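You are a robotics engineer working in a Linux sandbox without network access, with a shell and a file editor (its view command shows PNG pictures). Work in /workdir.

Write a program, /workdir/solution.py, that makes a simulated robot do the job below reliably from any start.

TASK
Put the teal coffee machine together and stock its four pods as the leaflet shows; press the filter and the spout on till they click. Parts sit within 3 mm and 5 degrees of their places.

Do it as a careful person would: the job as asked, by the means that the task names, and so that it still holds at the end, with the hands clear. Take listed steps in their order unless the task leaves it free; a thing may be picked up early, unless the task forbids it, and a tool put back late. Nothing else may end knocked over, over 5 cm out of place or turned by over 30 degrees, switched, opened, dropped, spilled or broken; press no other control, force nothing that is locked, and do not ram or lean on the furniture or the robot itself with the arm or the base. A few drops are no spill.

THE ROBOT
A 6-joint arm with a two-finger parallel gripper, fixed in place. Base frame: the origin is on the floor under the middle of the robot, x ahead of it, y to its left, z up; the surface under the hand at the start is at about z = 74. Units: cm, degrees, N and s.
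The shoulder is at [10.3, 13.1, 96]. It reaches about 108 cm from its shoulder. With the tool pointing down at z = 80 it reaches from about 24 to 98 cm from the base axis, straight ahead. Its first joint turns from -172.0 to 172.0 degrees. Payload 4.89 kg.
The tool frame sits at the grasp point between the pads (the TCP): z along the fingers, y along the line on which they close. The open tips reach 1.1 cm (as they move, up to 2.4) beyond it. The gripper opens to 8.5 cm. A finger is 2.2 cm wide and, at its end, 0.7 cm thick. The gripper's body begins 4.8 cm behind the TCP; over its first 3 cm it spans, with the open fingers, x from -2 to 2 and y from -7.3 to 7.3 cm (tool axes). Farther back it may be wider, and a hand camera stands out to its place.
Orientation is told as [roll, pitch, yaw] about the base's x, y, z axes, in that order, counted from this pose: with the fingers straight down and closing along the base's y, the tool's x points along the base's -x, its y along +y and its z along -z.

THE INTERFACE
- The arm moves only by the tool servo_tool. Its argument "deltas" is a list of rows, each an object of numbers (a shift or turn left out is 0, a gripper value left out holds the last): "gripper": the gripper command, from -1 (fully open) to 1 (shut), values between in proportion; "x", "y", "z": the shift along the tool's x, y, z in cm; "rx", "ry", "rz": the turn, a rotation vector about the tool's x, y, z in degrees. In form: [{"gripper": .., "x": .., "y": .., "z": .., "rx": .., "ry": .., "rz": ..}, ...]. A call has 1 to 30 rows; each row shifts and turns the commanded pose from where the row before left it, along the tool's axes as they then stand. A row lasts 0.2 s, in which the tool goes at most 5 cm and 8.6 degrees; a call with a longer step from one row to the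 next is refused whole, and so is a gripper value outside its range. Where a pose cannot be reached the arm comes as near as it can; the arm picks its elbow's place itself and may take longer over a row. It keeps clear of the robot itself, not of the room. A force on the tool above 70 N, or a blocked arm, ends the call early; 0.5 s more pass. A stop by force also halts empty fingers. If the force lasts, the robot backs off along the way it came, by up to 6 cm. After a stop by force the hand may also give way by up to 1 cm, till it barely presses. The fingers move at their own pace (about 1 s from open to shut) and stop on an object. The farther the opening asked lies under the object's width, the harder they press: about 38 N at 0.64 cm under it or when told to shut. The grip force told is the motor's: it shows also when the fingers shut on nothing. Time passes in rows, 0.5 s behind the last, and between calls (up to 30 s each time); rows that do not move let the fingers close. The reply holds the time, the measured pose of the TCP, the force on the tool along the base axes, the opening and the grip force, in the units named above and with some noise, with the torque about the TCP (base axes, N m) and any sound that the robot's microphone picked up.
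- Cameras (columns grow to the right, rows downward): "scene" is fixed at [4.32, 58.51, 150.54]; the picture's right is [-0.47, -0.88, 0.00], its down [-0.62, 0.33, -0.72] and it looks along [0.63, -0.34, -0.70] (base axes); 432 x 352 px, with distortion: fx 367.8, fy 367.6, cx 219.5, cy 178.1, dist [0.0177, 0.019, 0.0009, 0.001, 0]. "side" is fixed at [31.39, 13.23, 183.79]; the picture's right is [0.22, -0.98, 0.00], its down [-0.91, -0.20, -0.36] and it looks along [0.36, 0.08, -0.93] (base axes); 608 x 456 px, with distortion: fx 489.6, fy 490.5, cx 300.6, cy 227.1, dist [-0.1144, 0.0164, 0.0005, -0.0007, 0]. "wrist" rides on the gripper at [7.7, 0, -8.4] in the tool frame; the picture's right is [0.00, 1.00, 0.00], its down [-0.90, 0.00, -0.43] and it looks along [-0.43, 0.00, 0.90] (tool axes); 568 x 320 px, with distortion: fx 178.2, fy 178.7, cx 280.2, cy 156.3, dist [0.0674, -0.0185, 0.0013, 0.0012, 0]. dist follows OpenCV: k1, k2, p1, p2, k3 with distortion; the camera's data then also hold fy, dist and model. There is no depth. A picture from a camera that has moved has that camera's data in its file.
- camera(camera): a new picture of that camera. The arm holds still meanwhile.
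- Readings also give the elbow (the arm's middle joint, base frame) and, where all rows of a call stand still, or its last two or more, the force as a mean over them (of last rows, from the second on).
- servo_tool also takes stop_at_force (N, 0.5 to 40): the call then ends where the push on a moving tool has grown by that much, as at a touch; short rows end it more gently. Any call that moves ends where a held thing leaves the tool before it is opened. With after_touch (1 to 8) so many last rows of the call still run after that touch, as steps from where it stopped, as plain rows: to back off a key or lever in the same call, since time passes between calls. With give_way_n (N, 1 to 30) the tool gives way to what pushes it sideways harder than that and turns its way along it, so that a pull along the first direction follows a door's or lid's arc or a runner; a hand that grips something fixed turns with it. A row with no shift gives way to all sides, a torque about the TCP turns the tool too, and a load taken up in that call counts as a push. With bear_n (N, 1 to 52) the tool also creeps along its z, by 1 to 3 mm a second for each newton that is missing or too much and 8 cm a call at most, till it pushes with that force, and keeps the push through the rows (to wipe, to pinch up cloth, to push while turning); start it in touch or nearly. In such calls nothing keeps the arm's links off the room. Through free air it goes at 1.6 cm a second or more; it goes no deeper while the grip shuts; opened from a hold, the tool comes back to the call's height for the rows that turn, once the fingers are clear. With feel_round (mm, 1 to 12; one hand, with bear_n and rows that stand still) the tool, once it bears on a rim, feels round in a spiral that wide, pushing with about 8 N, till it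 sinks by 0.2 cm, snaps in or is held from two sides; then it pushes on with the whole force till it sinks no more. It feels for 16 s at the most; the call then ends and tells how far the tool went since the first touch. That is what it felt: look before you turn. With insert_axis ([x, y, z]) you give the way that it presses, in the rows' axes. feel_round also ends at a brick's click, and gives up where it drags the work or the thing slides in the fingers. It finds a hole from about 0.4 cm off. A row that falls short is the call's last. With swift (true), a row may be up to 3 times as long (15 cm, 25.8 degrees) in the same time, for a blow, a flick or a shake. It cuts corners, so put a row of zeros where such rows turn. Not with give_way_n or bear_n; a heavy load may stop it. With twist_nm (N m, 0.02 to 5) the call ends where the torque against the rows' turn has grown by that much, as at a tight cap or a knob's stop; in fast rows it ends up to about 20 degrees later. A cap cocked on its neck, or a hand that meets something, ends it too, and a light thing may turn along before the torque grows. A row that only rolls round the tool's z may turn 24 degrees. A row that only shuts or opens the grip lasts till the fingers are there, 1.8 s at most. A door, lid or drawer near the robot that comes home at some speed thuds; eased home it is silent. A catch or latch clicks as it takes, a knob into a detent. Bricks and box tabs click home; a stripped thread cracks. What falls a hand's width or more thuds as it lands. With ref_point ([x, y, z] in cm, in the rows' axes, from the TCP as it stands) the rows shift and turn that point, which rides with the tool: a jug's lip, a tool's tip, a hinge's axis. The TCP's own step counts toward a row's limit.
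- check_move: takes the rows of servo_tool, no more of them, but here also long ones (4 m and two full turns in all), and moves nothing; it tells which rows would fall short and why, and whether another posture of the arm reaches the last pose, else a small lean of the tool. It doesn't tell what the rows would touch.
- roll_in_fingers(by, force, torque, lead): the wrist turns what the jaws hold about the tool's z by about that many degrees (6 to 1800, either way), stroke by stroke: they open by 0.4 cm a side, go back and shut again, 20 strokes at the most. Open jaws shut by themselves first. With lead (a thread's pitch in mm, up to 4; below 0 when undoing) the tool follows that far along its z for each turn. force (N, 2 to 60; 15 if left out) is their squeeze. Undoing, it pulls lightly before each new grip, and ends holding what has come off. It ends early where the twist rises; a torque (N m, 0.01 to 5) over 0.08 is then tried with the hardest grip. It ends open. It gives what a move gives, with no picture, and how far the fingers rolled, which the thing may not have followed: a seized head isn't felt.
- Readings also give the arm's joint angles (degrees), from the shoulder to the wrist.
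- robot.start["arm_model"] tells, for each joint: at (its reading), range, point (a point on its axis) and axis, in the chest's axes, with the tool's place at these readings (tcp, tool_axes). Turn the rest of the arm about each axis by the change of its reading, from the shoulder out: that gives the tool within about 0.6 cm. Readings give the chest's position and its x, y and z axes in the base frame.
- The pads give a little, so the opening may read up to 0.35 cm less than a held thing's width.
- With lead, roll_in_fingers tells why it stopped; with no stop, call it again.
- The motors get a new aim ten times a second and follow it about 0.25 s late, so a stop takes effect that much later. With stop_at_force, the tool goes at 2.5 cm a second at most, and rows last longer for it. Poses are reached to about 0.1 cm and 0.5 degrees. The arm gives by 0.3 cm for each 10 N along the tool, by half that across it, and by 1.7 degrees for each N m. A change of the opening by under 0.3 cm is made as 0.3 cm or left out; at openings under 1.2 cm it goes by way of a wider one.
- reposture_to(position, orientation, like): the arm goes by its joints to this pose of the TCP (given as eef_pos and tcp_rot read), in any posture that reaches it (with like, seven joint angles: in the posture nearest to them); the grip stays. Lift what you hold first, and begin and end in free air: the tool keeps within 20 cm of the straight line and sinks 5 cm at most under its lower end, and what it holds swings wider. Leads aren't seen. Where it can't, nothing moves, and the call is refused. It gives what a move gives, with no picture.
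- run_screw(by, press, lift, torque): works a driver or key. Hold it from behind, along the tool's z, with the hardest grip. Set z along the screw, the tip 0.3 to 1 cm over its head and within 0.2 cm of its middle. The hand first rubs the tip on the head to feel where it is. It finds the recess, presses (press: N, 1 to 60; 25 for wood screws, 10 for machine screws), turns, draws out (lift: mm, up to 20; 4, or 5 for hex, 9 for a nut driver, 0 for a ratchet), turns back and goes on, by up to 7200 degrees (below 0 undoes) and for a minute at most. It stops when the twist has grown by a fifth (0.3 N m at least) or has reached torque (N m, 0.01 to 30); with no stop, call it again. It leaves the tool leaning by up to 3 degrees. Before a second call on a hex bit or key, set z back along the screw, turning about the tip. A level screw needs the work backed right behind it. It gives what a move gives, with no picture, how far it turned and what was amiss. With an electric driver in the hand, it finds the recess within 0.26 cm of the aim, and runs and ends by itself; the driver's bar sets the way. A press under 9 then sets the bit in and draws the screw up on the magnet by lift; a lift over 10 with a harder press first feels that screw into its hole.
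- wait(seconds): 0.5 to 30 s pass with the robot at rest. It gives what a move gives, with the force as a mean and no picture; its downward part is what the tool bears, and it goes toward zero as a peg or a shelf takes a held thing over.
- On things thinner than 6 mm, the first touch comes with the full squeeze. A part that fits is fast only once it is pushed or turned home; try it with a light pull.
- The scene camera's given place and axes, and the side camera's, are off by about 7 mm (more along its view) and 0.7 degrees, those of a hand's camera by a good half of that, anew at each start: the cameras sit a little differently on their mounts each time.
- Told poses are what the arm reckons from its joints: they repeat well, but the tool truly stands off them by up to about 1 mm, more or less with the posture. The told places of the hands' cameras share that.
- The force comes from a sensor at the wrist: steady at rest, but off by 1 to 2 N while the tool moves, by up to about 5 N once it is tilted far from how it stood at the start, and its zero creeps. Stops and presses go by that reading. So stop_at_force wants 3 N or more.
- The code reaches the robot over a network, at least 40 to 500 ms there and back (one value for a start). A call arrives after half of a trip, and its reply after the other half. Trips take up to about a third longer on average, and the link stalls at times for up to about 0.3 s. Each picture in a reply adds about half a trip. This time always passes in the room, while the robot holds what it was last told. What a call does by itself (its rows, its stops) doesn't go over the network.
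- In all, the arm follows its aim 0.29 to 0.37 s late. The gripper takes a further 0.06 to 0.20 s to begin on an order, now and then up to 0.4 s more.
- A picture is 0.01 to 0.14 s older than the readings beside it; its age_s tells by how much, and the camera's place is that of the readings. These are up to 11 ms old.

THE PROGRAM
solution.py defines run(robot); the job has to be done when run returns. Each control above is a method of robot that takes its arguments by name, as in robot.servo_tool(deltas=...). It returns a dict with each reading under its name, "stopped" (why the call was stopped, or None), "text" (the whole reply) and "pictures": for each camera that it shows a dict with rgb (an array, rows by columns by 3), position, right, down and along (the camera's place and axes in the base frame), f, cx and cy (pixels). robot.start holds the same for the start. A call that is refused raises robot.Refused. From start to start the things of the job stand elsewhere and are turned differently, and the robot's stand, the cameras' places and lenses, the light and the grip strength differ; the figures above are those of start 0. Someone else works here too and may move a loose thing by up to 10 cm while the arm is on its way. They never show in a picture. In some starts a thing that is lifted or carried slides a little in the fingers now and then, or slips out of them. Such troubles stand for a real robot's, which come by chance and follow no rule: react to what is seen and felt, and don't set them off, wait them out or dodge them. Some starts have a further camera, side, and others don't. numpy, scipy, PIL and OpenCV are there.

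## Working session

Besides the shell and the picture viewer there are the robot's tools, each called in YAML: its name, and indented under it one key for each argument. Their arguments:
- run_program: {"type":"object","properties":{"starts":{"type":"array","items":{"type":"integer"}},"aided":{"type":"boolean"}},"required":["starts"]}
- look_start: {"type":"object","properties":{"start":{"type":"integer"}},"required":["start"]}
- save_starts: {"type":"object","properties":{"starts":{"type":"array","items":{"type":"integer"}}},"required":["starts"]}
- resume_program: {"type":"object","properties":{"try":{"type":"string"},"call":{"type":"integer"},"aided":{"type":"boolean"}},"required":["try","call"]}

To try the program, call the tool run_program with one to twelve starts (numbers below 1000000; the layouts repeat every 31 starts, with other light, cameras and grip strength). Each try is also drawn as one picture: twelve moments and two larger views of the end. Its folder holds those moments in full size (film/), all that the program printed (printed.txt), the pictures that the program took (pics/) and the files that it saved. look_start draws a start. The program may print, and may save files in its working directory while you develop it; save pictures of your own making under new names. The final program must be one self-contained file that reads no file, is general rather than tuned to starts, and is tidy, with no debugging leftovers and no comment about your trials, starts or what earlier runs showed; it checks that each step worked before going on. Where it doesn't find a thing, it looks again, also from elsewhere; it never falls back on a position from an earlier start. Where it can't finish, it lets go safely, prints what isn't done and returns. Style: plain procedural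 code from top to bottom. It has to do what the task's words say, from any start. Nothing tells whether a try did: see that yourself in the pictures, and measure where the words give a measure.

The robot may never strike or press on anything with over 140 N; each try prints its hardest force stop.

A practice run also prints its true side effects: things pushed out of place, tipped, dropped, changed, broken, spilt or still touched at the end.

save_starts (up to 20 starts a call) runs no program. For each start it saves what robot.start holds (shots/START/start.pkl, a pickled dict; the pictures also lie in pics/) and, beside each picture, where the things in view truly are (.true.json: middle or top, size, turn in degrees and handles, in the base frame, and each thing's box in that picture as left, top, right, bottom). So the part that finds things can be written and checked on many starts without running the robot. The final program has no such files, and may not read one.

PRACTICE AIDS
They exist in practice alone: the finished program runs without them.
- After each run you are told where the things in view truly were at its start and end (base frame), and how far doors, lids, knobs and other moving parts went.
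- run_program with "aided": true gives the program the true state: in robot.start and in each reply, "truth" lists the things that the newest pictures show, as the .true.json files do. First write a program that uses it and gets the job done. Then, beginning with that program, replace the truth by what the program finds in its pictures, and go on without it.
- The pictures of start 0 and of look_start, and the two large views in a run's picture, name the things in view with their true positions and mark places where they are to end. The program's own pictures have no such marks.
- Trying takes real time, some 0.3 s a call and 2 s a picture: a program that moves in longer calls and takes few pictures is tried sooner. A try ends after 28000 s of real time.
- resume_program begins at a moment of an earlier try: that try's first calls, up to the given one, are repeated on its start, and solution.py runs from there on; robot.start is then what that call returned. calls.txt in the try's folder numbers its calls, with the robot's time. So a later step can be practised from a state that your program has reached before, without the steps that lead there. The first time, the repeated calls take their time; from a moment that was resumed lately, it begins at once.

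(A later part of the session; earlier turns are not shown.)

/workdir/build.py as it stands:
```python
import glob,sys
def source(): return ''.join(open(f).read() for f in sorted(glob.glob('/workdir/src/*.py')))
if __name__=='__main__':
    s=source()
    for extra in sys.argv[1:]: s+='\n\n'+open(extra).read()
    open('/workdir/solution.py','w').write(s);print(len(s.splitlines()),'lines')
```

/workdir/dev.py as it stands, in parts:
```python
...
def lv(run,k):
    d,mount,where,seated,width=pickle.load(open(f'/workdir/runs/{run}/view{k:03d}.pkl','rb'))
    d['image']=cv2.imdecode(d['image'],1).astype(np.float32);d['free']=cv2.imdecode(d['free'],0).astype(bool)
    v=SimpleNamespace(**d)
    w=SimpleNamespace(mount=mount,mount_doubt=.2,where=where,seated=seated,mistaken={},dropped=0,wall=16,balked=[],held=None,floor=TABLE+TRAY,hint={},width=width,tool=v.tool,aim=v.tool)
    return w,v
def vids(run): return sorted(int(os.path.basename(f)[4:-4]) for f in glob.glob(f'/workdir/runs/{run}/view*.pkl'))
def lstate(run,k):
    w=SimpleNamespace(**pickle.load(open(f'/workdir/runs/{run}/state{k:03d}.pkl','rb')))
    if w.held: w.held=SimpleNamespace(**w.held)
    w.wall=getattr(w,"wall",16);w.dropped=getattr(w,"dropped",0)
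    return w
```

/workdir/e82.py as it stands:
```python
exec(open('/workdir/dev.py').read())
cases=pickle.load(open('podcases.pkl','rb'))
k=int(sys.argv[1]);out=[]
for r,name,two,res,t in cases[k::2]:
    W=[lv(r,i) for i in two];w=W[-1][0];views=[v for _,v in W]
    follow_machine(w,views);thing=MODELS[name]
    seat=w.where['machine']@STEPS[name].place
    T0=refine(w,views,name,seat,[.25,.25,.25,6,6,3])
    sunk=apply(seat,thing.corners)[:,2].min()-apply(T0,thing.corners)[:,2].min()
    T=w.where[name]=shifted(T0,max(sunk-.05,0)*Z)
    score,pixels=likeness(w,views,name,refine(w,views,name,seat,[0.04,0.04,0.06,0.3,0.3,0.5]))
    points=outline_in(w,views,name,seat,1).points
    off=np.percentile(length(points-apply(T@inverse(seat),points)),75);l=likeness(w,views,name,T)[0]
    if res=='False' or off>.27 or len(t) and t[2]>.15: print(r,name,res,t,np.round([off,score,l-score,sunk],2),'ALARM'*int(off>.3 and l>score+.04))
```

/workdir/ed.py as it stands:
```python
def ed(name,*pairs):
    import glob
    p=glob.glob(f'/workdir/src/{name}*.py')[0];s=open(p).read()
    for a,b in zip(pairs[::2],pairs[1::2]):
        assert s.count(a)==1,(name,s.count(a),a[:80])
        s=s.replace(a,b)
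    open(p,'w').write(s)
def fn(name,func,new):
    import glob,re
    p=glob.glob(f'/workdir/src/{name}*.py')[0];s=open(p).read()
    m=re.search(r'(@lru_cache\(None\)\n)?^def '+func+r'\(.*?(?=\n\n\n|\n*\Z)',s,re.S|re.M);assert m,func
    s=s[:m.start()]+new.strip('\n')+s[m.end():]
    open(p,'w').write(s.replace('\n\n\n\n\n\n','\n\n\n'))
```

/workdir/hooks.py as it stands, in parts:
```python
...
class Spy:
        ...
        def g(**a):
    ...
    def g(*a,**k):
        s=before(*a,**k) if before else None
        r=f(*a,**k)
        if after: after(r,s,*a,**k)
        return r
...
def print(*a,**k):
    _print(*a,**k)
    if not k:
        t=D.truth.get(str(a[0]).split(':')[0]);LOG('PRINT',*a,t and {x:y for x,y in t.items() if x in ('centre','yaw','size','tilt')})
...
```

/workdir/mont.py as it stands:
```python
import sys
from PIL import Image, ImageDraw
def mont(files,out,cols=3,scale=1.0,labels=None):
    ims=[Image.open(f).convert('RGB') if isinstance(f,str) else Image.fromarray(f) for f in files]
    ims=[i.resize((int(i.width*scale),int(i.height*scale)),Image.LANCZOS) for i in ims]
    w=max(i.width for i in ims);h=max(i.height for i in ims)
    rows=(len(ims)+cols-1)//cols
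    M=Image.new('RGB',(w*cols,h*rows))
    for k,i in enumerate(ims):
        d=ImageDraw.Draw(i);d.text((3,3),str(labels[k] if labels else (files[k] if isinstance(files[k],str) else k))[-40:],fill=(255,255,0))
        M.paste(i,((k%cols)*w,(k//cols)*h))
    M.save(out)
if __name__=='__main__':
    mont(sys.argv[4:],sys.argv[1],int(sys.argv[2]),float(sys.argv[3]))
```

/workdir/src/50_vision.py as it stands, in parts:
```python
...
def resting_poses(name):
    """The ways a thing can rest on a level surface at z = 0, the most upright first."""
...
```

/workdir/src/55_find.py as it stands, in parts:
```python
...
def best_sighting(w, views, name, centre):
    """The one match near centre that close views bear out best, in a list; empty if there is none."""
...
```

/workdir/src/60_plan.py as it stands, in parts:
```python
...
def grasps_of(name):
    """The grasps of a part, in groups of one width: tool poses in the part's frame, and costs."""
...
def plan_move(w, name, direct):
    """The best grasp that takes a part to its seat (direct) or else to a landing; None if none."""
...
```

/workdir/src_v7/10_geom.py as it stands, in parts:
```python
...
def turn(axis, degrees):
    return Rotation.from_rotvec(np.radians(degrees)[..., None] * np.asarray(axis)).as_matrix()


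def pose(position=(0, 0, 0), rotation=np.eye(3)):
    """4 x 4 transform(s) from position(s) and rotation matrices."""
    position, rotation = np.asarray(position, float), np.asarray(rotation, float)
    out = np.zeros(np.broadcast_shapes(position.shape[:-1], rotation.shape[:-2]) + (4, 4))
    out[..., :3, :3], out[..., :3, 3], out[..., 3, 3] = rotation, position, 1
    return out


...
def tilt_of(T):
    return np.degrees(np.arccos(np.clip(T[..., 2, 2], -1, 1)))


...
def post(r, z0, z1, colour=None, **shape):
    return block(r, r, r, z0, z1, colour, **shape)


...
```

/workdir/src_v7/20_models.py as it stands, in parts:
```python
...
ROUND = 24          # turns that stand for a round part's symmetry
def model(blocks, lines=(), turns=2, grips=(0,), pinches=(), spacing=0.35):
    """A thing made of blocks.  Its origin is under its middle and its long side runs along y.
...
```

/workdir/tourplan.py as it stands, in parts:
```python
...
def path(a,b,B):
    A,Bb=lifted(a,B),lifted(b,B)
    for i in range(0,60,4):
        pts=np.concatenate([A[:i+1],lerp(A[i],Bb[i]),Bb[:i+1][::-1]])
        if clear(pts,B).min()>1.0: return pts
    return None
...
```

```bash
cd /workdir && export OMP_NUM_THREADS=1 && cat > e89.py <<'EOF'
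exec(open('/workdir/dev.py').read())
import re
n='gold pod'
print([(int(tilt_of(T)),round(T[2,3],2)) for T in resting_poses(n)],[(g.width,len(g.tools)) for g in grasps_of(n)])
run='024_start424';k=max(int(os.path.basename(f)[5:-4]) for f in glob.glob(f'runs/{run}/state*'))
w=lstate(run,k);T0=w.where[n]
for R in resting_poses(n):
    for yaw in (0,120):
        w.where[n]=pose([T0[0,3],T0[1,3],74.4],turn(Z,yaw))@R
        for direct in (True,False):
            p=plan_move(w,n,direct)
            print(int(tilt_of(R)),yaw,direct,p and f'cost {p.cost:.1f} w {p.group.width} tcp {p.grasp[:3,3]} pick {180-tilt_of(p.pick):.0f}',end=' | ')
        print()
for d in sorted(glob.glob('runs/01[4-9]_start*')+glob.glob('runs/02*_start*')):
    r=os.path.basename(d)
    if not os.path.exists(d+'/log.txt'): continue
    for l in open(d+'/log.txt'):
        m=re.match(r'\[(\d+)\]   search -> (\w+ pod) True \[(.*?)\] tilt ([\d.]+) \[(.*)\]',l)
        if m and float(m[4])>8:
            ids=[i for i in vids(r) if i<=int(m[1])][-3:];W=[lv(r,i) for i in ids];w=W[-1][0];w.where.pop(m[2],None)
            f=best_sighting(w,[v for _,v in W],m[2],np.array(m[3].split(),float))
            print(r,m[2],m[3],m[4],m[5],[(round(float(a),2),T[:3,3],int(tilt_of(T))) for a,_,T in f])
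EOF
python3 e89.py > a0.txt 2>&1; python3 - <<'EOF'
from ed import ed
ed('20', '''    return model([post(1.45, 0.1, 2.85, colour, taper=0.32, bevel=0.42), post(1.85, 0, 0.1, colour)],
                 turns=ROUND, pinches=[(post(1.85, -0.45, 0.6), X)])''', '''    return model([post(1.45, 0.1, 2.3, colour, taper=0.25), post(1.2, 2.3, 2.8, colour, taper=1.0),
                  post(1.82, 0, 0.1, colour)], turns=ROUND, pinches=[(post(1.85, -0.45, 0.6), X)])''')
EOF
python3 e89.py > a1.txt 2>&1; cat a0.txt; echo; cat a1.txt
```

```text
[(0, np.float64(-0.0)), (107, np.float64(1.79)), (179, np.float64(2.85))] [(np.float64(2.58), 554), (np.float64(3.7), 690)]
0 0 True cost 2.0 w 2.58 tcp [0.   0.   3.27] pick 0 | 0 0 False cost 1.7 w 2.58 tcp [0.   0.6  3.27] pick 0 | 
0 120 True cost 1.9 w 2.58 tcp [0.   0.   3.27] pick 0 | 0 120 False cost 1.7 w 2.58 tcp [0.   0.6  3.27] pick 0 | 
107 0 True cost 10.5 w 2.58 tcp [ 0.   -1.86  2.55] pick 47 | 107 0 False cost 7.8 w 2.58 tcp [ 0.   -1.86  2.55] pick 47 | 
107 120 True None | 107 120 False cost 9.2 w 2.58 tcp [ 0.   -1.79  1.71] pick 25 | 
179 0 True None | 179 0 False cost 27.3 w 2.58 tcp [ 0.   -1.   -0.82] pick 37 | 
179 120 True None | 179 120 False cost 27.3 w 2.58 tcp [ 0.   -1.   -0.82] pick 37 | 

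[(0, np.float64(-0.0)), (105, np.float64(1.77)), (153, np.float64(2.59)), (179, np.float64(2.8))] [(np.float64(2.65), 402), (np.float64(3.7), 690)]
0 0 True cost 2.7 w 2.65 tcp [0.   0.   3.22] pick 0 | 0 0 False cost 2.3 w 2.65 tcp [ 0.   -0.6   3.22] pick 0 | 
0 120 True cost 2.6 w 2.65 tcp [0.   0.   3.22] pick 0 | 0 120 False cost 2.3 w 2.65 tcp [0.   0.6  3.22] pick 0 | 
105 0 True cost 11.3 w 2.65 tcp [ 0.   -1.61  2.82] pick 46 | 105 0 False cost 7.5 w 2.65 tcp [ 0.   -1.87  2.28] pick 46 | 
105 120 True None | 105 120 False cost 8.6 w 2.65 tcp [ 0.   -1.85  1.69] pick 31 | 
153 0 True None | 153 0 False cost 19.5 w 3.7 tcp [ 0.   -1.76  0.22] pick 48 | 
153 120 True None | 153 120 False cost 20.8 w 3.7 tcp [ 0.   -1.76  0.22] pick 49 | 
179 0 True None | 179 0 False cost 27.8 w 2.65 tcp [ 0.   -1.17 -0.85] pick 15 | 
179 120 True None | 179 120 False cost 27.8 w 2.65 tcp [ 0.   -1.17 -0.85] pick 15 | 
```

```bash
cd /workdir && export OMP_NUM_THREADS=1 && python3 build.py hooks.py && (timeout 550 python3 e21.py 024_start414 024_start415 024_start416 024_start417 024_start418 024_start419 023_start405 023_start412 022_start398 > e21a.txt 2>&1 & timeout 550 python3 e21.py 024_start420 024_start421 024_start422 024_start423 024_start424 024_start425 023_start406 023_start413 > e21b.txt 2>&1; wait; cat e21a.txt e21b.txt); (python3 e82.py 0 > a0.txt & python3 e82.py 1 > a1.txt; wait; cat a0.txt a1.txt)
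```

```text
2054 lines
024_start414 9 MISSING float [np.float64(0.32), np.float64(0.22)]; spout m0.22 alt0.27 d0.0 tilt75
024_start415 9 
024_start416 9 
024_start417 9 whisk m0.22 alt0.17 d0.1 tilt0; spout m0.16 alt0.27 d0.0 tilt180
024_start418 9 
024_start419 9 whisk m0.21 alt0.18 d0.0 tilt0
023_start405 9 cup grid m0.47 alt0.12 d0.5 tilt0
023_start412 9 float m0.36 alt0.29 d0.1 tilt0; spout m0.47 alt0.25 d0.0 tilt5
022_start398 9 float m0.32 alt0.27 d0.0 tilt0; green pod m0.16 alt0.08 d0.1 tilt0
024_start420 9 spout m0.38 alt0.23 d0.0 tilt15
024_start421 9 float m0.26 alt0.25 d0.1 tilt0; spout m0.57 alt0.30 d0.0 tilt13
024_start422 9 
024_start423 8 whisk m0.24 alt0.13 d0.1 tilt0; spout m0.34 alt0.22 d0.0 tilt77
024_start424 9 spout m0.32 alt0.23 d0.0 tilt77
024_start425 9 cup grid m0.42 alt0.16 d0.8 tilt0
023_start406 9 
023_start413 9 spout m0.35 alt0.28 d0.0 tilt76
016_start331 red pod False [] [ 0.64  0.43 -0.04  0.34] 
022_start396 red pod True [] [0.31 0.45 0.03 0.1 ] 
024_start420 red pod False [] [ 0.71  0.46 -0.11  0.4 ] 
015_start319 green pod True [-0.21  0.1   0.3 ] [0.56 0.38 0.2  0.01] ALARM
016_start333 purple pod True [0.   0.11 0.02] [ 0.39  0.48 -0.08  0.27] 
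017_start330 purple pod True [ 0.02 -0.01 -0.06] [ 0.37  0.36 -0.06  0.3 ] 
017_start355 purple pod True [-0.09 -0.03 -0.06] [ 0.31  0.41 -0.09  0.45] 
021_start384 red pod False [] [ 0.41  0.48 -0.1   0.35] 
022_start401 purple pod True [ 0.01 -0.05 -0.02] [ 0.34  0.48 -0.05  0.2 ] 
023_start408 red pod False [] [ 0.57  0.46 -0.07  0.3 ] 
024_start420 red pod False [] [0.09 0.46 0.   0.08] 
```

```bash
cd /workdir && awk '/===== spout/{p=1} /===== red pod/{p=0} p' runs/024_start417/log.txt | grep -v "machine True" | cut -c1-180
```

```text
[422] ===== spout clock 1150.5 real 1456
[424]   confirm True [  0.38 282.78] moved [ 0.09 -0.02 -0.04] z 77.11 
[432]   study [   0.52 1439.27] dark 0.42 up [-0.01 -0.   -1.   77.14] turned 179.0
[432]   plan {'direct': True} None
[432]   plan {'direct': False} cost 19.0 width 3.6 skew 0 tcp [ 0.    2.71 -0.02] pick tilt 8 put tilt False cpu 0.5
[441]   confirm True [  0.58 483.28] moved [ 0.01  0.01 -0.  ] z 77.14 
[446]   picked w 3.6 held-plan [-0.02  0.06  0.06  0.13 -0.17 -0.5 ] 
[448]   hold [-0.    0.01 -0.    0.    0.02  0.03] [  0.63 393.2 ] w 3.6 
[449]     27 stop_at=4 F [0.8, -1.6, 1.0] M [0.23, 0.08, 0.28] w 3.6 at [-46.13  -1.03  -8.54] | stopped in row 21: FORCE
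[449]   let go at [-46.13  -1.03  -8.54] tilt 111.6 F [0.8, -1.6, 1.0]
[451] ===== spout clock 1233.4 real 1556
[453]   confirm False [  0.04 293.36] moved [0. 0. 0.] z 78.49 
[455]   confirm False [  0.04 246.18] moved [0. 0. 0.] z 78.49 
[455]   search spout [45.32 53.33 78.18] {}
[466]   search -> spout True [41.38 52.52 75.7 ] tilt 77.0 [  0.55 797.91]
[474]   study [   0.47 1302.52] dark 0.23 up [ 0.97  0.    0.25 75.7 ] turned 1.0
[474]   plan {'direct': True} None
[474]   plan {'direct': False} cost 9.0 width 7.6 skew 0 tcp [0.91 0.   2.4 ] pick tilt 38 put tilt False cpu 0.6
[483]   confirm True [  0.64 341.09] moved [ 0.01  0.01 -0.  ] z 75.7 
[488]   picked w 7.6 held-plan [-0.11  0.06  0.16 -0.06 -0.19 -0.01] 
[489]     20 F [1.1, -0.4, 1.5] M [0.1, 0.24, 0.01] w 1.27 at [-44.87 -21.61  -8.36] | stopped in row 14: the held thing left the tool
[490] PRINT spout: the spout slipped out of the fingers; trying again None
[493] ===== spout clock 1348.4 real 1675
[493]   search spout [30.51 37.82 81.3 ] {}
[512]   wedged spout [(0.37, [23.3, 43.3, 75.8], 179), (-0.01, [23.0, 43.4, 75.3], 160), (0.37, [23.3, 43.3, 75.8], 179)] cpu 82
[512]   search -> spout True [23.32 43.33 76.67] tilt 180.0 [  0.59 828.9 ]
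[521]   study [   0.69 1491.94] dark 0.42 up [-0.01  0.   -1.   76.76] turned 1.0
[521]   plan {'direct': True} None
[521]   plan {'direct': False} cost 19.1 width 2.8 skew 0 tcp [ 0.    2.78 -1.  ] pick tilt 7 put tilt False cpu 0.4
[530]   confirm True [  0.68 465.07] moved [ 0.   -0.02 -0.01] z 76.75 
[535]   picked w 2.79 held-plan [-0.01  0.06 -0.07  0.06  0.38  0.33] 
[537]   hold [-0.01 -0.01 -0.01  0.05  0.02  0.01] [  0.56 386.25] w 2.79 
[538]     27 stop_at=4 F [2.2, -2.6, -0.6] M [0.1, 0.38, -0.44] w 2.79 at [-45.25  -5.83  -8.75] | stopped in row 20: FORCE
[538]   let go at [-45.25  -5.83  -8.75] tilt 111.7 F [2.2, -2.6, -0.6]
[540] ===== spout clock 1509.2 real 1963
[542]   confirm False [  0.05 293.51] moved [0. 0. 0.] z 78.36 
[544]   confirm False [  0.03 263.99] moved [0. 0. 0.] z 78.36 
[544]   search spout [41.11 48.99 78.05] {}
[555]   search -> spout True [39.66 46.39 77.14] tilt 180.0 [  0.64 961.05]
[563]   study [   0.53 1428.61] dark 0.48 up [ 0.    0.   -1.   77.17] turned 0.0
[563]   plan {'direct': True} None
[563]   plan {'direct': False} cost 18.9 width 3.6 skew 0 tcp [ 0.    2.71 -0.02] pick tilt 7 put tilt False cpu 0.4
[572]   confirm True [  0.63 483.71] moved [ 0.03  0.   -0.  ] z 77.17 
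[577]   picked w 3.6 held-plan [-0.01  0.03  0.02 -0.22  0.27  0.2 ] 
[579]   hold [-0.    0.    0.01 -0.01  0.02 -0.03] [  0.65 400.64] w 3.6 
[580]     27 stop_at=4 F [1.8, -1.7, 0.6] M [0.23, 0.11, 0.3] w 3.6 at [-46.07   0.89  -8.61] | stopped in row 21: FORCE
[580]   let go at [-46.07   0.89  -8.61] tilt 111.6 F [1.8, -1.7, 0.6]
[582] ===== spout clock 1619.2 real 2110
[584]   confirm False [  0.05 292.71] moved [0. 0. 0.] z 78.51 
[586]   confirm False [  0.04 243.17] moved [0. 0. 0.] z 78.51 
[586]   search spout [46.75 54.71 78.19] {}
[597]   search -> spout True [42.83 53.64 75.67] tilt 77.0 [  0.53 794.23]
[605]   study [   0.47 1310.42] dark 0.24 up [ 0.97 -0.    0.24 75.68] turned 1.0
[605]   plan {'direct': True} None
[605]   plan {'direct': False} cost 9.1 width 7.6 skew 0 tcp [0.99 0.   2.34] pick tilt 31 put tilt False cpu 0.5
[614]   confirm True [  0.61 345.84] moved [ 0.01  0.   -0.  ] z 75.68 
[619]   picked w 7.6 held-plan [-0.06  0.07  0.11  0.2   0.07 -0.25] 
[621]   hold [ 0.01 -0.   -0.   -0.   -0.02  0.  ] [  0.75 272.28] w 7.6 
[622]     27 stop_at=4 F [0.3, -0.8, 2.3] M [0.16, 0.23, 0.1] w 7.6 at [-41.71 -24.53 -12.2 ] | stopped in row 25: FORCE
[622]   let go at [-41.71 -24.53 -12.2 ] tilt 15.0 F [0.3, -0.8, 2.3]
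[624] ===== spout clock 1736.0 real 2246
[626]   confirm True [  0.53 254.56] moved [-0.43  0.1  -0.2 ] z 74.68 
[635]   study [   0.75 1227.93] dark 0.2 up [ 0.   -0.19  0.98 74.64] turned 8.0
[635]   plan {'direct': True} cost 3.2 width 3.6 skew 0 tcp [0.   2.05 3.82] pick tilt 4 put tilt 15 cpu 0.1
[639]   confirm True [  0.78 254.46] moved [-0.    0.01  0.  ] z 74.64 
[644]   picked w 3.6 held-plan [-0.05  0.06 -0.02 -0.05  0.41 -0.  ] 
[648]   hold [ 0.01 -0.    0.01 -0.    0.01  0.01] [  0.79 178.83] w 3.6 
[650]     15 stop_at=5 F [1.7, -3.0, 1.2] M [0.22, 0.14, 0.08] w 3.6 at [0.04 0.   0.66] | stopped in row 15: FORCE
[651]   hold [-0.    0.    0.   -0.01  0.    0.01] [  0.91 129.57] w 3.6 
[654]     5 bear_n=10 feel_ro=4 F [1.5, -1.9, 2.2] M [0.25, 0.17, 0.09] w 3.6 at [ 0.03 -0.01 -0.02] | the tool went since the first touch: [-0.05, -0.1, 0.03] stopped in row 5: it
[655]   hold [-0.   -0.   -0.   -0.01 -0.    0.01] [  0.91 129.56] w 3.6 
[656]     11 stop_at=28 F [0.1, -0.6, 16.8] M [0.15, 0.42, 0.09] w 3.6 at [ 0.07  0.02 -0.15] | heard: snap
[657]   let go at [ 0.08  0.02 -0.15] tilt 1.2 F [4.4, 1.6, 8.4]
[662]   sits True seen [ 0.02  0.02 -0.06 -0.27  1.06  0.18] TRUE off seat 
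```

run_program:
  starts: [426,427,428,429,430,431,432,433,434,435,436,437]
  aided: true

```text
start 426: the program ran to its end; ended at 1547 s after 574 calls; force stops 0; side effects: none; picture: runs/025_start426/film.png
truly, at the start (base frame, cm): teal coffee machine middle [69.5, 22.2, 82.5], turned -46.0 degrees; drip tray middle [42.7, 33.9, 75.5], turned -146.0 degrees; red float middle [38.8, 44.0, 75.8], turned -136.0 degrees; cup grid middle [31.9, 44.6, 75.2], turned -46.0 degrees; grey pod box middle [46.0, 58.8, 78.4], turned -46.0 degrees; grey box lid middle [50.1, 50.4, 75.5], turned 139.0 degrees; frother jug middle [38.8, 51.9, 78.1], turned -46.0 degrees; frother whisk middle [45.3, 42.2, 77.5], turned -131.0 degrees; round frother lid middle [58.0, 47.0, 75.6], turned -46.0 degrees; clear water tank middle [104.3, 0.4, 81.4], turned -45.0 degrees; black tank lid middle [95.5, -8.5, 75.5], turned -45.0 degrees; brew unit middle [92.6, 12.7, 77.7], turned -45.0 degrees; teal machine hood middle [85.8, 2.3, 76.9], turned -45.0 degrees; gold coffee pod middle [85.4, -10.8, 75.8], turned -45.0 degrees; purple coffee pod middle [93.1, -1.5, 75.8], turned 27.0 degrees; green coffee pod middle [89.7, -15.1, 75.8], turned -45.0 degrees
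truly, at the end (base frame, cm): teal coffee machine middle [69.5, 22.2, 82.5], turned -46.0 degrees; drip tray middle [71.6, 10.3, 77.3], turned 134.0 degrees; red float middle [71.5, 10.3, 78.0], turned 148.0 degrees; cup grid middle [71.5, 10.2, 78.6], turned -46.0 degrees; grey pod box middle [66.9, 33.9, 80.2], turned -46.0 degrees; grey box lid middle [66.9, 33.9, 84.7], turned 134.0 degrees; frother jug middle [65.5, 17.6, 79.9], turned -82.0 degrees; frother whisk middle [65.5, 17.6, 79.7], turned -157.0 degrees; round frother lid middle [65.5, 17.7, 84.3], turned -77.0 degrees; clear water tank middle [73.5, 26.7, 83.2], turned -46.0 degrees; black tank lid middle [73.4, 26.7, 90.7], turned -46.0 degrees; brew unit middle [80.7, 19.2, 89.8], turned -46.0 degrees; teal machine hood middle [80.8, 19.1, 92.7], turned -46.0 degrees; gold coffee pod middle [58.8, 28.3, 77.6], turned 30.0 degrees; purple coffee pod middle [62.3, 24.8, 77.6], turned -4.0 degrees; green coffee pod middle [55.1, 24.9, 77.6], turned -16.0 degrees
box lid: the box lid is no longer where it was; trying again
tank lid: the tank lid slipped out of the fingers; trying again
spout: the spout slipped out of the fingers; trying again
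The machine is put together and stocked.

start 427: the program ran to its end; ended at 1236 s after 468 calls; force stops 0; side effects: none; picture: runs/025_start427/film.png
truly, at the start (base frame, cm): teal coffee machine middle [63.1, -11.7, 82.5], turned 180.0 degrees; drip tray middle [55.1, 18.0, 75.5], turned -157.0 degrees; red float middle [47.7, 23.4, 75.4], turned -174.0 degrees; cup grid middle [54.5, 30.0, 75.2], turned -90.0 degrees; grey pod box middle [74.5, 30.5, 78.4], turned -90.0 degrees; grey box lid middle [74.5, 22.0, 75.5], turned -90.0 degrees; frother jug middle [64.5, 30.5, 78.1], turned -90.0 degrees; frother whisk middle [62.9, 20.7, 77.5], turned -168.0 degrees; round frother lid middle [75.0, 13.7, 75.6], turned -90.0 degrees; clear water tank middle [73.8, -45.4, 81.4], turned -146.0 degrees; black tank lid middle [63.7, -48.0, 75.6], turned -8.0 degrees; brew unit middle [74.5, -31.5, 77.7], turned -90.0 degrees; teal machine hood middle [62.3, -34.0, 76.9], turned -90.0 degrees; gold coffee pod middle [52.7, -43.0, 75.8], turned -90.0 degrees; purple coffee pod middle [51.5, -32.8, 75.8], turned 18.0 degrees; green coffee pod middle [52.7, -49.1, 75.8], turned -90.0 degrees
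truly, at the end (base frame, cm): teal coffee machine middle [63.1, -11.7, 82.5], turned 180.0 degrees; drip tray middle [53.1, -4.9, 77.3], turned 180.0 degrees; red float middle [53.1, -4.9, 78.0], turned 81.0 degrees; cup grid middle [53.2, -4.8, 78.6], turned 180.0 degrees; grey pod box middle [73.2, -18.0, 80.2], turned 180.0 degrees; grey box lid middle [73.2, -17.9, 84.7], turned 180.0 degrees; frother jug middle [62.6, -5.5, 79.9], turned -106.0 degrees; frother whisk middle [62.6, -5.4, 79.7], turned 175.0 degrees; round frother lid middle [62.6, -5.5, 84.3], turned -105.0 degrees; clear water tank middle [63.5, -17.7, 83.2], turned 179.0 degrees; black tank lid middle [63.5, -17.6, 90.7], turned -1.0 degrees; brew unit middle [53.0, -17.7, 89.8], turned -180.0 degrees; teal machine hood middle [53.0, -17.6, 92.7], turned 0.0 degrees; gold coffee pod middle [75.0, -8.2, 77.6], turned -45.0 degrees; purple coffee pod middle [69.9, -8.2, 77.6], turned 93.0 degrees; green coffee pod middle [75.0, -3.3, 77.6], turned -45.0 degrees
tank lid: the tank lid is no longer where it was; trying again
The machine is put together and stocked.

start 428: the program ran to its end; ended at 1141 s after 448 calls; force stops 0; side effects: none; picture: runs/025_start428/film.png
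truly, at the start (base frame, cm): teal coffee machine middle [69.7, 29.0, 82.5], turned -38.0 degrees; drip tray middle [42.6, 40.0, 75.5], turned 41.0 degrees; red float middle [55.8, 59.8, 75.8], turned -35.0 degrees; cup grid middle [35.0, 49.1, 75.2], turned -45.0 degrees; grey pod box middle [48.8, 63.6, 78.4], turned -45.0 degrees; grey box lid middle [51.2, 54.6, 75.5], turned -51.0 degrees; frother jug middle [41.7, 56.6, 78.1], turned -45.0 degrees; frother whisk middle [45.3, 48.5, 77.5], turned 88.0 degrees; round frother lid middle [61.0, 52.1, 75.6], turned -45.0 degrees; clear water tank middle [105.9, 5.0, 81.4], turned -40.0 degrees; black tank lid middle [95.1, -2.7, 75.5], turned 76.0 degrees; brew unit middle [93.3, 16.4, 77.7], turned -40.0 degrees; teal machine hood middle [87.3, 5.5, 76.9], turned -40.0 degrees; gold coffee pod middle [88.0, -7.7, 75.8], turned -40.0 degrees; purple coffee pod middle [78.7, 0.2, 75.8], turned -40.0 degrees; green coffee pod middle [92.5, -13.4, 75.8], turned 12.0 degrees
truly, at the end (base frame, cm): teal coffee machine middle [69.7, 29.0, 82.5], turned -38.0 degrees; drip tray middle [73.4, 17.5, 77.3], turned -38.0 degrees; red float middle [73.3, 17.5, 78.0], turned -25.0 degrees; cup grid middle [73.4, 17.4, 78.6], turned -38.0 degrees; grey pod box middle [65.4, 40.1, 80.2], turned -38.0 degrees; grey box lid middle [65.4, 40.0, 84.7], turned -38.0 degrees; frother jug middle [66.3, 23.7, 79.9], turned -83.0 degrees; frother whisk middle [66.3, 23.7, 79.7], turned 65.0 degrees; round frother lid middle [66.2, 23.7, 84.3], turned -68.0 degrees; clear water tank middle [73.0, 34.0, 83.2], turned -39.0 degrees; black tank lid middle [73.0, 34.0, 90.7], turned 142.0 degrees; brew unit middle [81.2, 27.5,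 89.8], turned -38.0 degrees; teal machine hood middle [81.3, 27.5, 92.7], turned -38.0 degrees; gold coffee pod middle [58.2, 33.5, 77.6], turned -4.0 degrees; purple coffee pod middle [62.0, 30.5, 77.6], turned -47.0 degrees; green coffee pod middle [55.1, 29.6, 77.6], turned 48.0 degrees
The machine is put together and stocked.

start 429: the program ran to its end; ended at 1276 s after 497 calls; force stops 0; side effects: none; picture: runs/025_start429/film.png
truly, at the start (base frame, cm): teal coffee machine middle [65.6, 24.5, 82.5], turned -40.0 degrees; drip tray middle [40.8, 36.6, 75.5], turned -44.0 degrees; red float middle [31.6, 39.3, 75.8], turned 79.0 degrees; cup grid middle [35.8, 43.5, 75.2], turned 47.0 degrees; grey pod box middle [42.6, 62.7, 78.4], turned -44.0 degrees; grey box lid middle [48.7, 56.8, 75.5], turned -44.0 degrees; frother jug middle [35.7, 55.5, 78.1], turned -44.0 degrees; frother whisk middle [40.2, 48.8, 77.5], turned -106.0 degrees; round frother lid middle [55.0, 51.4, 75.6], turned -44.0 degrees; clear water tank middle [100.8, 3.9, 81.4], turned -45.0 degrees; black tank lid middle [91.9, -4.9, 75.5], turned -45.0 degrees; brew unit middle [89.0, 13.6, 77.7], turned -48.0 degrees; teal machine hood middle [82.2, 5.9, 76.9], turned -45.0 degrees; gold coffee pod middle [89.5, -16.9, 75.4], turned -174.0 degrees; purple coffee pod middle [73.2, 1.3, 75.8], turned -45.0 degrees; green coffee pod middle [108.0, 2.0, 75.4], turned 44.0 degrees
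truly, at the end (base frame, cm): teal coffee machine middle [65.6, 24.5, 82.5], turned -40.0 degrees; drip tray middle [69.1, 12.9, 77.3], turned -39.0 degrees; red float middle [69.1, 12.8, 78.0], turned 85.0 degrees; cup grid middle [69.1, 12.9, 78.6], turned 141.0 degrees; grey pod box middle [61.7, 35.7, 80.2], turned -40.0 degrees; grey box lid middle [61.7, 35.7, 84.7], turned -39.0 degrees; frother jug middle [62.1, 19.4, 79.9], turned -78.0 degrees; frother whisk middle [62.1, 19.4, 79.7], turned -146.0 degrees; round frother lid middle [62.0, 19.4, 84.3], turned -68.0 degrees; clear water tank middle [69.1, 29.4, 83.2], turned -39.0 degrees; black tank lid middle [69.1, 29.3, 90.7], turned -39.0 degrees; brew unit middle [77.1, 22.8, 89.8], turned -39.0 degrees; teal machine hood middle [77.1, 22.8, 92.7], turned -40.0 degrees; gold coffee pod middle [54.3, 29.4, 77.6], turned -139.0 degrees; purple coffee pod middle [58.0, 26.1, 77.6], turned -39.0 degrees; green coffee pod middle [51.0, 25.4, 77.6], turned 64.0 degrees
drip tray: the drip tray slipped out of the fingers; trying again
pod box: the pod box is no longer where it was; trying again
The machine is put together and stocked.

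start 430: the program ran to its end; ended at 1329 s after 504 calls; force stops 0; side effects: none; picture: runs/025_start430/film.png
truly, at the start (base frame, cm): teal coffee machine middle [54.8, -36.0, 82.5], turned -171.0 degrees; drip tray middle [46.5, -9.4, 75.5], turned -95.0 degrees; red float middle [57.6, 1.3, 75.8], turned 162.0 degrees; cup grid middle [47.9, 6.9, 75.2], turned -95.0 degrees; grey pod box middle [67.9, 5.6, 78.4], turned -95.0 degrees; grey box lid middle [67.1, -2.8, 75.5], turned -95.0 degrees; frother jug middle [57.9, 6.5, 78.1], turned -95.0 degrees; frother whisk middle [50.8, -0.4, 77.5], turned -124.0 degrees; round frother lid middle [66.9, -11.2, 75.6], turned -95.0 degrees; clear water tank middle [69.0, -73.5, 81.4], turned -90.0 degrees; black tank lid middle [57.0, -69.2, 75.5], turned 89.0 degrees; brew unit middle [69.5, -56.5, 77.7], turned -90.0 degrees; teal machine hood middle [57.3, -59.0, 76.9], turned -90.0 degrees; gold coffee pod middle [61.0, -75.6, 75.8], turned 178.0 degrees; purple coffee pod middle [47.7, -55.9, 75.8], turned -90.0 degrees; green coffee pod middle [47.7, -74.1, 75.8], turned -90.0 degrees
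truly, at the end (base frame, cm): teal coffee machine middle [54.8, -36.0, 82.5], turned -171.0 degrees; drip tray middle [43.9, -30.7, 77.3], turned -171.0 degrees; red float middle [43.8, -30.7, 78.0], turned 123.0 degrees; cup grid middle [43.8, -30.7, 78.6], turned -171.0 degrees; grey pod box middle [65.8, -40.5, 80.2], turned -171.0 degrees; grey box lid middle [65.8, -40.5, 84.7], turned -171.0 degrees; frother jug middle [53.3, -29.9, 79.9], turned -128.0 degrees; frother whisk middle [53.3, -29.9, 79.7], turned -145.0 degrees; round frother lid middle [53.4, -29.9, 84.3], turned -116.0 degrees; clear water tank middle [56.2, -41.9, 83.2], turned -171.0 degrees; black tank lid middle [56.1, -41.9, 90.7], turned -171.0 degrees; brew unit middle [45.7, -43.4, 89.8], turned -171.0 degrees; teal machine hood middle [45.7, -43.5, 92.7], turned -171.0 degrees; gold coffee pod middle [65.9, -30.7, 77.6], turned -159.0 degrees; purple coffee pod middle [61.0, -31.4, 77.6], turned -18.0 degrees; green coffee pod middle [65.2, -25.7, 77.6], turned -51.0 degrees
cup grid: the cup grid slipped out of the fingers; trying again
purple pod: the purple pod slipped out of the fingers; trying again
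The machine is put together and stocked.

start 431: the program ran to its end; ended at 1252 s after 488 calls; force stops 0; side effects: none; picture: runs/025_start431/film.png
truly, at the start (base frame, cm): teal coffee machine middle [54.9, -39.9, 82.5], turned -168.0 degrees; drip tray middle [47.8, -16.9, 75.5], turned -89.0 degrees; red float middle [69.1, 6.1, 75.4], turned -162.0 degrees; cup grid middle [46.2, -4.4, 75.2], turned -8.0 degrees; grey pod box middle [67.5, 0.3, 78.4], turned -89.0 degrees; grey box lid middle [67.7, -8.2, 75.5], turned -89.0 degrees; frother jug middle [57.6, -3.2, 78.1], turned -179.0 degrees; frother whisk middle [58.0, -11.9, 77.5], turned -88.0 degrees; round frother lid middle [68.3, -16.5, 75.6], turned -89.0 degrees; clear water tank middle [69.3, -76.1, 81.4], turned 65.0 degrees; black tank lid middle [56.9, -79.0, 75.5], turned -93.0 degrees; brew unit middle [70.8, -62.7, 77.7], turned -93.0 degrees; teal machine hood middle [58.5, -64.6, 76.9], turned -93.0 degrees; gold coffee pod middle [47.5, -74.1, 75.8], turned 81.0 degrees; purple coffee pod middle [49.2, -59.8, 75.8], turned -125.0 degrees; green coffee pod middle [48.8, -80.2, 75.8], turned -93.0 degrees
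truly, at the end (base frame, cm): teal coffee machine middle [54.9, -39.9, 82.5], turned -168.0 degrees; drip tray middle [43.7, -35.3, 77.3], turned -168.0 degrees; red float middle [43.8, -35.2, 78.0], turned 180.0 degrees; cup grid middle [43.8, -35.2, 78.6], turned 12.0 degrees; grey pod box middle [66.1, -43.8, 80.2], turned -168.0 degrees; grey box lid middle [66.0, -43.8, 84.7], turned -169.0 degrees; frother jug middle [53.1, -33.9, 79.9], turned 154.0 degrees; frother whisk middle [53.1, -33.9, 79.7], turned -106.0 degrees; round frother lid middle [53.2, -33.9, 84.3], turned -107.0 degrees; clear water tank middle [56.6, -45.7, 83.2], turned 12.0 degrees; black tank lid middle [56.6, -45.6, 90.7], turned 12.0 degrees; brew unit middle [46.3, -47.8, 89.8], turned -168.0 degrees; teal machine hood middle [46.3, -47.8, 92.7], turned -168.0 degrees; gold coffee pod middle [65.8, -34.1, 77.6], turned 108.0 degrees; purple coffee pod middle [60.9, -35.1, 77.6], turned -173.0 degrees; green coffee pod middle [64.8, -29.0, 77.6], turned -66.0 degrees
The machine is put together and stocked.

start 432: the program ran to its end; ended at 1214 s after 444 calls; force stops 0; side effects: none; picture: runs/025_start432/film.png
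truly, at the start (base frame, cm): teal coffee machine middle [67.3, 19.1, 82.5], turned -44.0 degrees; drip tray middle [46.5, 30.5, 75.5], turned -45.0 degrees; red float middle [37.8, 29.6, 75.4], turned -69.0 degrees; cup grid middle [35.0, 42.1, 75.2], turned -45.0 degrees; grey pod box middle [48.8, 56.6, 78.4], turned -45.0 degrees; grey box lid middle [54.8, 50.6, 75.5], turned -45.0 degrees; frother jug middle [41.7, 49.5, 78.1], turned -45.0 degrees; frother whisk middle [39.5, 36.8, 77.5], turned 34.0 degrees; round frother lid middle [61.0, 45.0, 75.6], turned -45.0 degrees; clear water tank middle [104.3, 0.4, 81.4], turned -45.0 degrees; black tank lid middle [95.5, -8.5, 75.5], turned -45.0 degrees; brew unit middle [92.5, 11.5, 77.7], turned 39.0 degrees; teal machine hood middle [84.5, 4.1, 76.9], turned -39.0 degrees; gold coffee pod middle [100.3, 5.7, 75.8], turned 112.0 degrees; purple coffee pod middle [76.8, -2.2, 75.8], turned -45.0 degrees; green coffee pod middle [96.2, -17.0, 75.4], turned 133.0 degrees
truly, at the end (base frame, cm): teal coffee machine middle [67.3, 19.1, 82.5], turned -44.0 degrees; drip tray middle [69.9, 7.3, 77.3], turned -43.0 degrees; red float middle [69.8, 7.4, 78.0], turned -98.0 degrees; cup grid middle [69.8, 7.2, 78.6], turned -43.0 degrees; grey pod box middle [64.2, 30.6, 80.2], turned -44.0 degrees; grey box lid middle [64.1, 30.6, 84.7], turned -44.0 degrees; frother jug middle [63.3, 14.3, 79.9], turned -89.0 degrees; frother whisk middle [63.4, 14.3, 79.7], turned 6.0 degrees; round frother lid middle [63.4, 14.2, 84.3], turned -73.0 degrees; clear water tank middle [71.0, 23.8, 83.2], turned -44.0 degrees; black tank lid middle [71.1, 23.8, 90.7], turned -43.0 degrees; brew unit middle [78.6, 16.5, 89.8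], turned -44.0 degrees; teal machine hood middle [78.6, 16.6, 92.7], turned -43.0 degrees; gold coffee pod middle [56.2, 24.7, 77.6], turned 129.0 degrees; purple coffee pod middle [59.9, 21.2, 77.6], turned -74.0 degrees; green coffee pod middle [52.9, 21.2, 77.6], turned 164.0 degrees
The machine is put together and stocked.

start 433: the program ran to its end; ended at 1210 s after 478 calls; force stops 0; side effects: none; picture: runs/025_start433/film.png
truly, at the start (base frame, cm): teal coffee machine middle [70.4, 29.5, 82.5], turned -49.0 degrees; drip tray middle [40.6, 42.2, 75.5], turned -47.0 degrees; red float middle [48.2, 44.9, 75.8], turned 51.0 degrees; cup grid middle [33.8, 47.6, 75.2], turned -45.0 degrees; grey pod box middle [47.6, 62.1, 78.4], turned -45.0 degrees; grey box lid middle [53.6, 56.1, 75.5], turned -45.0 degrees; frother jug middle [40.5, 55.0, 78.1], turned -45.0 degrees; frother whisk middle [46.2, 49.3, 77.5], turned -45.0 degrees; round frother lid middle [59.8, 50.5, 75.6], turned -45.0 degrees; clear water tank middle [104.1, 6.9, 81.4], turned -38.0 degrees; black tank lid middle [96.4, -2.9, 75.5], turned -38.0 degrees; brew unit middle [91.0, 17.8, 77.7], turned -38.0 degrees; teal machine hood middle [85.4, 6.6, 76.9], turned -38.0 degrees; gold coffee pod middle [86.6, -6.5, 75.8], turned -38.0 degrees; purple coffee pod middle [77.1, 1.0, 75.8], turned -38.0 degrees; green coffee pod middle [91.4, -10.2, 75.8], turned -38.0 degrees
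truly, at the end (base frame, cm): teal coffee machine middle [70.4, 29.5, 82.5], turned -49.0 degrees; drip tray middle [71.9, 17.5, 77.3], turned -49.0 degrees; red float middle [71.9, 17.5, 78.0], turned -28.0 degrees; cup grid middle [71.8, 17.5, 78.6], turned -49.0 degrees; grey pod box middle [68.3, 41.2, 80.2], turned -49.0 degrees; grey box lid middle [68.3, 41.2, 84.7], turned -49.0 degrees; frother jug middle [66.1, 25.1, 79.9], turned -76.0 degrees; frother whisk middle [66.1, 25.1, 79.7], turned -78.0 degrees; round frother lid middle [66.1, 25.1, 84.3], turned -64.0 degrees; clear water tank middle [74.5, 33.8, 83.2], turned -48.0 degrees; black tank lid middle [74.5, 33.8, 90.7], turned -49.0 degrees; brew unit middle [81.4, 26.0, 89.8], turned -49.0 degrees; teal machine hood middle [81.5, 25.9, 92.7], turned -49.0 degrees; gold coffee pod middle [59.9, 36.1, 77.6], turned 4.0 degrees; purple coffee pod middle [63.1, 32.4, 77.6], turned 49.0 degrees; green coffee pod middle [56.2, 32.9, 77.6], turned 4.0 degrees
The machine is put together and stocked.

start 434: the program ran to its end; ended at 1334 s after 495 calls; force stops 0; side effects: none; picture: runs/025_start434/film.png
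truly, at the start (base frame, cm): teal coffee machine middle [71.4, 16.7, 82.5], turned 130.0 degrees; drip tray middle [50.1, 27.0, 75.5], turned -45.0 degrees; red float middle [40.5, 50.0, 75.4], turned 172.0 degrees; cup grid middle [40.9, 34.9, 75.3], turned -96.0 degrees; grey pod box middle [52.3, 53.0, 78.4], turned -45.0 degrees; grey box lid middle [58.3, 47.0, 75.5], turned -45.0 degrees; frother jug middle [45.3, 46.0, 78.1], turned -45.0 degrees; frother whisk middle [52.3, 37.1, 77.5], turned -18.0 degrees; round frother lid middle [64.6, 41.5, 75.6], turned -45.0 degrees; clear water tank middle [107.8, -3.2, 81.4], turned -45.0 degrees; black tank lid middle [97.8, -8.7, 75.5], turned 55.0 degrees; brew unit middle [96.2, 9.2, 77.7], turned -45.0 degrees; teal machine hood middle [89.3, -1.2, 76.9], turned -45.0 degrees; gold coffee pod middle [99.6, 0.7, 75.8], turned -134.0 degrees; purple coffee pod middle [88.5, -14.6, 75.8], turned 165.0 degrees; green coffee pod middle [93.2, -18.7, 75.8], turned -45.0 degrees
truly, at the end (base frame, cm): teal coffee machine middle [71.4, 16.7, 82.5], turned 130.0 degrees; drip tray middle [70.2, 28.8, 77.3], turned -50.0 degrees; red float middle [70.2, 28.8, 78.0], turned 151.0 degrees; cup grid middle [70.2, 28.8, 78.6], turned -50.0 degrees; grey pod box middle [73.2, 4.9, 80.2], turned -50.0 degrees; grey box lid middle [73.3, 4.9, 84.7], turned -50.0 degrees; frother jug middle [75.8, 21.1, 79.9], turned -82.0 degrees; frother whisk middle [75.7, 21.1, 79.7], turned -38.0 degrees; round frother lid middle [75.7, 21.1, 84.3], turned -65.0 degrees; clear water tank middle [67.1, 12.5, 83.2], turned -50.0 degrees; black tank lid middle [67.1, 12.5, 90.7], turned 130.0 degrees; brew unit middle [60.4, 20.5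, 89.8], turned -50.0 degrees; teal machine hood middle [60.4, 20.5, 92.7], turned -50.0 degrees; gold coffee pod middle [81.7, 9.8, 77.6], turned -109.0 degrees; purple coffee pod middle [78.4, 13.7, 77.6], turned -139.0 degrees; green coffee pod middle [85.6, 13.1, 77.6], turned -20.0 degrees
float: the float is no longer where it was; trying again
hood: the hood slipped out of the fingers; trying again
The machine is put together and stocked.

start 435: the program ran to its end; ended at 1246 s after 452 calls; force stops 0; side effects: none; picture: runs/025_start435/film.png
truly, at the start (base frame, cm): teal coffee machine middle [70.5, 15.7, 82.5], turned 34.0 degrees; drip tray middle [50.1, 27.0, 75.5], turned -45.0 degrees; red float middle [34.4, 44.0, 75.4], turned 104.0 degrees; cup grid middle [46.4, 35.8, 75.2], turned -136.0 degrees; grey pod box middle [52.3, 53.0, 78.4], turned -45.0 degrees; grey box lid middle [58.3, 47.0, 75.5], turned -45.0 degrees; frother jug middle [45.3, 46.0, 78.1], turned -45.0 degrees; frother whisk middle [52.0, 42.1, 77.5], turned 154.0 degrees; round frother lid middle [66.2, 42.6, 75.6], turned -151.0 degrees; clear water tank middle [112.1, -5.9, 81.4], turned -48.0 degrees; black tank lid middle [101.0, -12.3, 75.5], turned 15.0 degrees; brew unit middle [101.0, 7.0, 77.7], turned -48.0 degrees; teal machine hood middle [93.7, -3.0, 76.9], turned -48.0 degrees; gold coffee pod middle [92.6, -16.2, 75.8], turned -48.0 degrees; purple coffee pod middle [84.5, -7.2, 75.8], turned -48.0 degrees; green coffee pod middle [96.7, -20.7, 75.8], turned -48.0 degrees
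truly, at the end (base frame, cm): teal coffee machine middle [78.0, 14.7, 82.5], turned 33.0 degrees; drip tray middle [90.0, 14.4, 77.3], turned 32.0 degrees; red float middle [90.0, 14.4, 78.0], turned 1.0 degrees; cup grid middle [90.0, 14.5, 78.6], turned 33.0 degrees; grey pod box middle [66.0, 14.5, 80.2], turned -148.0 degrees; grey box lid middle [66.0, 14.5, 84.7], turned -147.0 degrees; frother jug middle [81.8, 9.8, 79.9], turned -94.0 degrees; frother whisk middle [81.8, 9.9, 79.7], turned 127.0 degrees; round frother lid middle [81.8, 9.8, 84.3], turned -177.0 degrees; clear water tank middle [74.3, 19.5, 83.2], turned 32.0 degrees; black tank lid middle [74.3, 19.5, 90.7], turned 33.0 degrees; brew unit middle [83.1, 25.2, 89.8], turned 32.0 degrees; teal machine hood middle [83.1, 25.2, 92.7], turned 33.0 degrees; gold coffee pod middle [69.9, 5.4, 77.6], turned -31.0 degrees; purple coffee pod middle [74.0, 8.2, 77.6], turned -15.0 degrees; green coffee pod middle [72.6, 1.1, 77.6], turned -45.0 degrees
The machine is put together and stocked.

start 436: the program ran to its end; ended at 1136 s after 447 calls; force stops 0; side effects: none; picture: runs/025_start436/film.png
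truly, at the start (base frame, cm): teal coffee machine middle [73.4, 23.1, 82.5], turned -44.0 degrees; drip tray middle [47.6, 36.8, 75.5], turned -43.0 degrees; red float middle [49.0, 52.4, 75.8], turned -36.0 degrees; cup grid middle [35.8, 48.0, 75.2], turned -43.0 degrees; grey pod box middle [49.2, 62.9, 78.4], turned -43.0 degrees; grey box lid middle [55.4, 57.1, 75.5], turned -43.0 degrees; frother jug middle [42.3, 55.7, 78.1], turned -43.0 degrees; frother whisk middle [44.7, 47.1, 77.5], turned -145.0 degrees; round frother lid middle [61.7, 51.7, 75.6], turned -43.0 degrees; clear water tank middle [111.9, 5.9, 81.4], turned -31.0 degrees; black tank lid middle [105.5, -4.8, 75.5], turned -31.0 degrees; brew unit middle [97.5, 15.1, 77.7], turned -31.0 degrees; teal machine hood middle [93.4, 3.3, 76.9], turned -31.0 degrees; gold coffee pod middle [96.5, -16.5, 75.4], turned 89.0 degrees; purple coffee pod middle [85.8, -3.3, 75.8], turned -31.0 degrees; green coffee pod middle [102.9, 4.9, 75.8], turned 51.0 degrees
truly, at the end (base frame, cm): teal coffee machine middle [73.4, 23.1, 82.5], turned -44.0 degrees; drip tray middle [76.0, 11.4, 77.3], turned -44.0 degrees; red float middle [76.0, 11.3, 78.0], turned -78.0 degrees; cup grid middle [75.9, 11.4, 78.6], turned -44.0 degrees; grey pod box middle [70.3, 34.7, 80.2], turned -44.0 degrees; grey box lid middle [70.3, 34.7, 84.7], turned -43.0 degrees; frother jug middle [69.5, 18.3, 79.9], turned -87.0 degrees; frother whisk middle [69.6, 18.3, 79.7], turned -173.0 degrees; round frother lid middle [69.5, 18.3, 84.3], turned -73.0 degrees; clear water tank middle [77.2, 27.8, 83.2], turned -44.0 degrees; black tank lid middle [77.1, 27.9, 90.7], turned -44.0 degrees; brew unit middle [84.8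, 20.5, 89.8], turned -44.0 degrees; teal machine hood middle [84.8, 20.6, 92.7], turned -44.0 degrees; gold coffee pod middle [62.4, 28.9, 77.6], turned 120.0 degrees; purple coffee pod middle [66.0, 25.4, 77.6], turned -29.0 degrees; green coffee pod middle [59.0, 25.3, 77.6], turned 67.0 degrees
The machine is put together and stocked.

start 437: the program ran to its end; ended at 1266 s after 496 calls; force stops 0; side effects: none; picture: runs/025_start437/film.png
truly, at the start (base frame, cm): teal coffee machine middle [64.7, 28.6, 82.5], turned -47.0 degrees; drip tray middle [43.0, 41.2, 75.5], turned -45.0 degrees; red float middle [38.4, 69.5, 75.4], turned -133.0 degrees; cup grid middle [31.5, 50.4, 75.3], turned 31.0 degrees; grey pod box middle [45.3, 67.2, 78.4], turned -45.0 degrees; grey box lid middle [51.3, 61.2, 75.5], turned -45.0 degrees; frother jug middle [38.2, 60.1, 78.1], turned -45.0 degrees; frother whisk middle [40.9, 52.3, 77.5], turned -21.0 degrees; round frother lid middle [57.5, 55.6, 75.6], turned -45.0 degrees; clear water tank middle [105.3, 13.2, 81.4], turned -37.0 degrees; black tank lid middle [97.8, 3.2, 75.5], turned -37.0 degrees; brew unit middle [92.1, 23.9, 77.7], turned -37.0 degrees; teal machine hood middle [89.2, 12.0, 76.9], turned 47.0 degrees; gold coffee pod middle [88.1, -0.5, 75.8], turned -37.0 degrees; purple coffee pod middle [87.3, -11.5, 75.4], turned 153.0 degrees; green coffee pod middle [93.0, -4.2, 75.8], turned -37.0 degrees
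truly, at the end (base frame, cm): teal coffee machine middle [64.7, 28.6, 82.5], turned -47.0 degrees; drip tray middle [66.7, 16.7, 77.3], turned -47.0 degrees; red float middle [66.6, 16.7, 78.0], turned -114.0 degrees; cup grid middle [66.7, 16.7, 78.6], turned 133.0 degrees; grey pod box middle [62.2, 40.3, 80.2], turned -47.0 degrees; grey box lid middle [62.2, 40.2, 84.7], turned -47.0 degrees; frother jug middle [60.6, 24.0, 79.9], turned -92.0 degrees; frother whisk middle [60.7, 24.0, 79.7], turned -59.0 degrees; round frother lid middle [60.7, 24.0, 84.3], turned -76.0 degrees; clear water tank middle [68.7, 33.2, 83.2], turned -46.0 degrees; black tank lid middle [68.7, 33.1, 90.7], turned -46.0 degrees; brew unit middle [76.0, 25.4, 89.8], turned -46.0 degrees; teal machine hood middle [76.0, 25.5, 92.7], turned 133.0 degrees; gold coffee pod middle [54.0, 34.7, 77.6], turned -7.0 degrees; purple coffee pod middle [57.4, 31.2, 77.6], turned -178.0 degrees; green coffee pod middle [50.4, 31.4, 77.6], turned -9.0 degrees
whisk: the whisk slipped out of the fingers; trying again
tank lid: the tank lid slipped out of the fingers; trying again
The machine is put together and stocked.
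```

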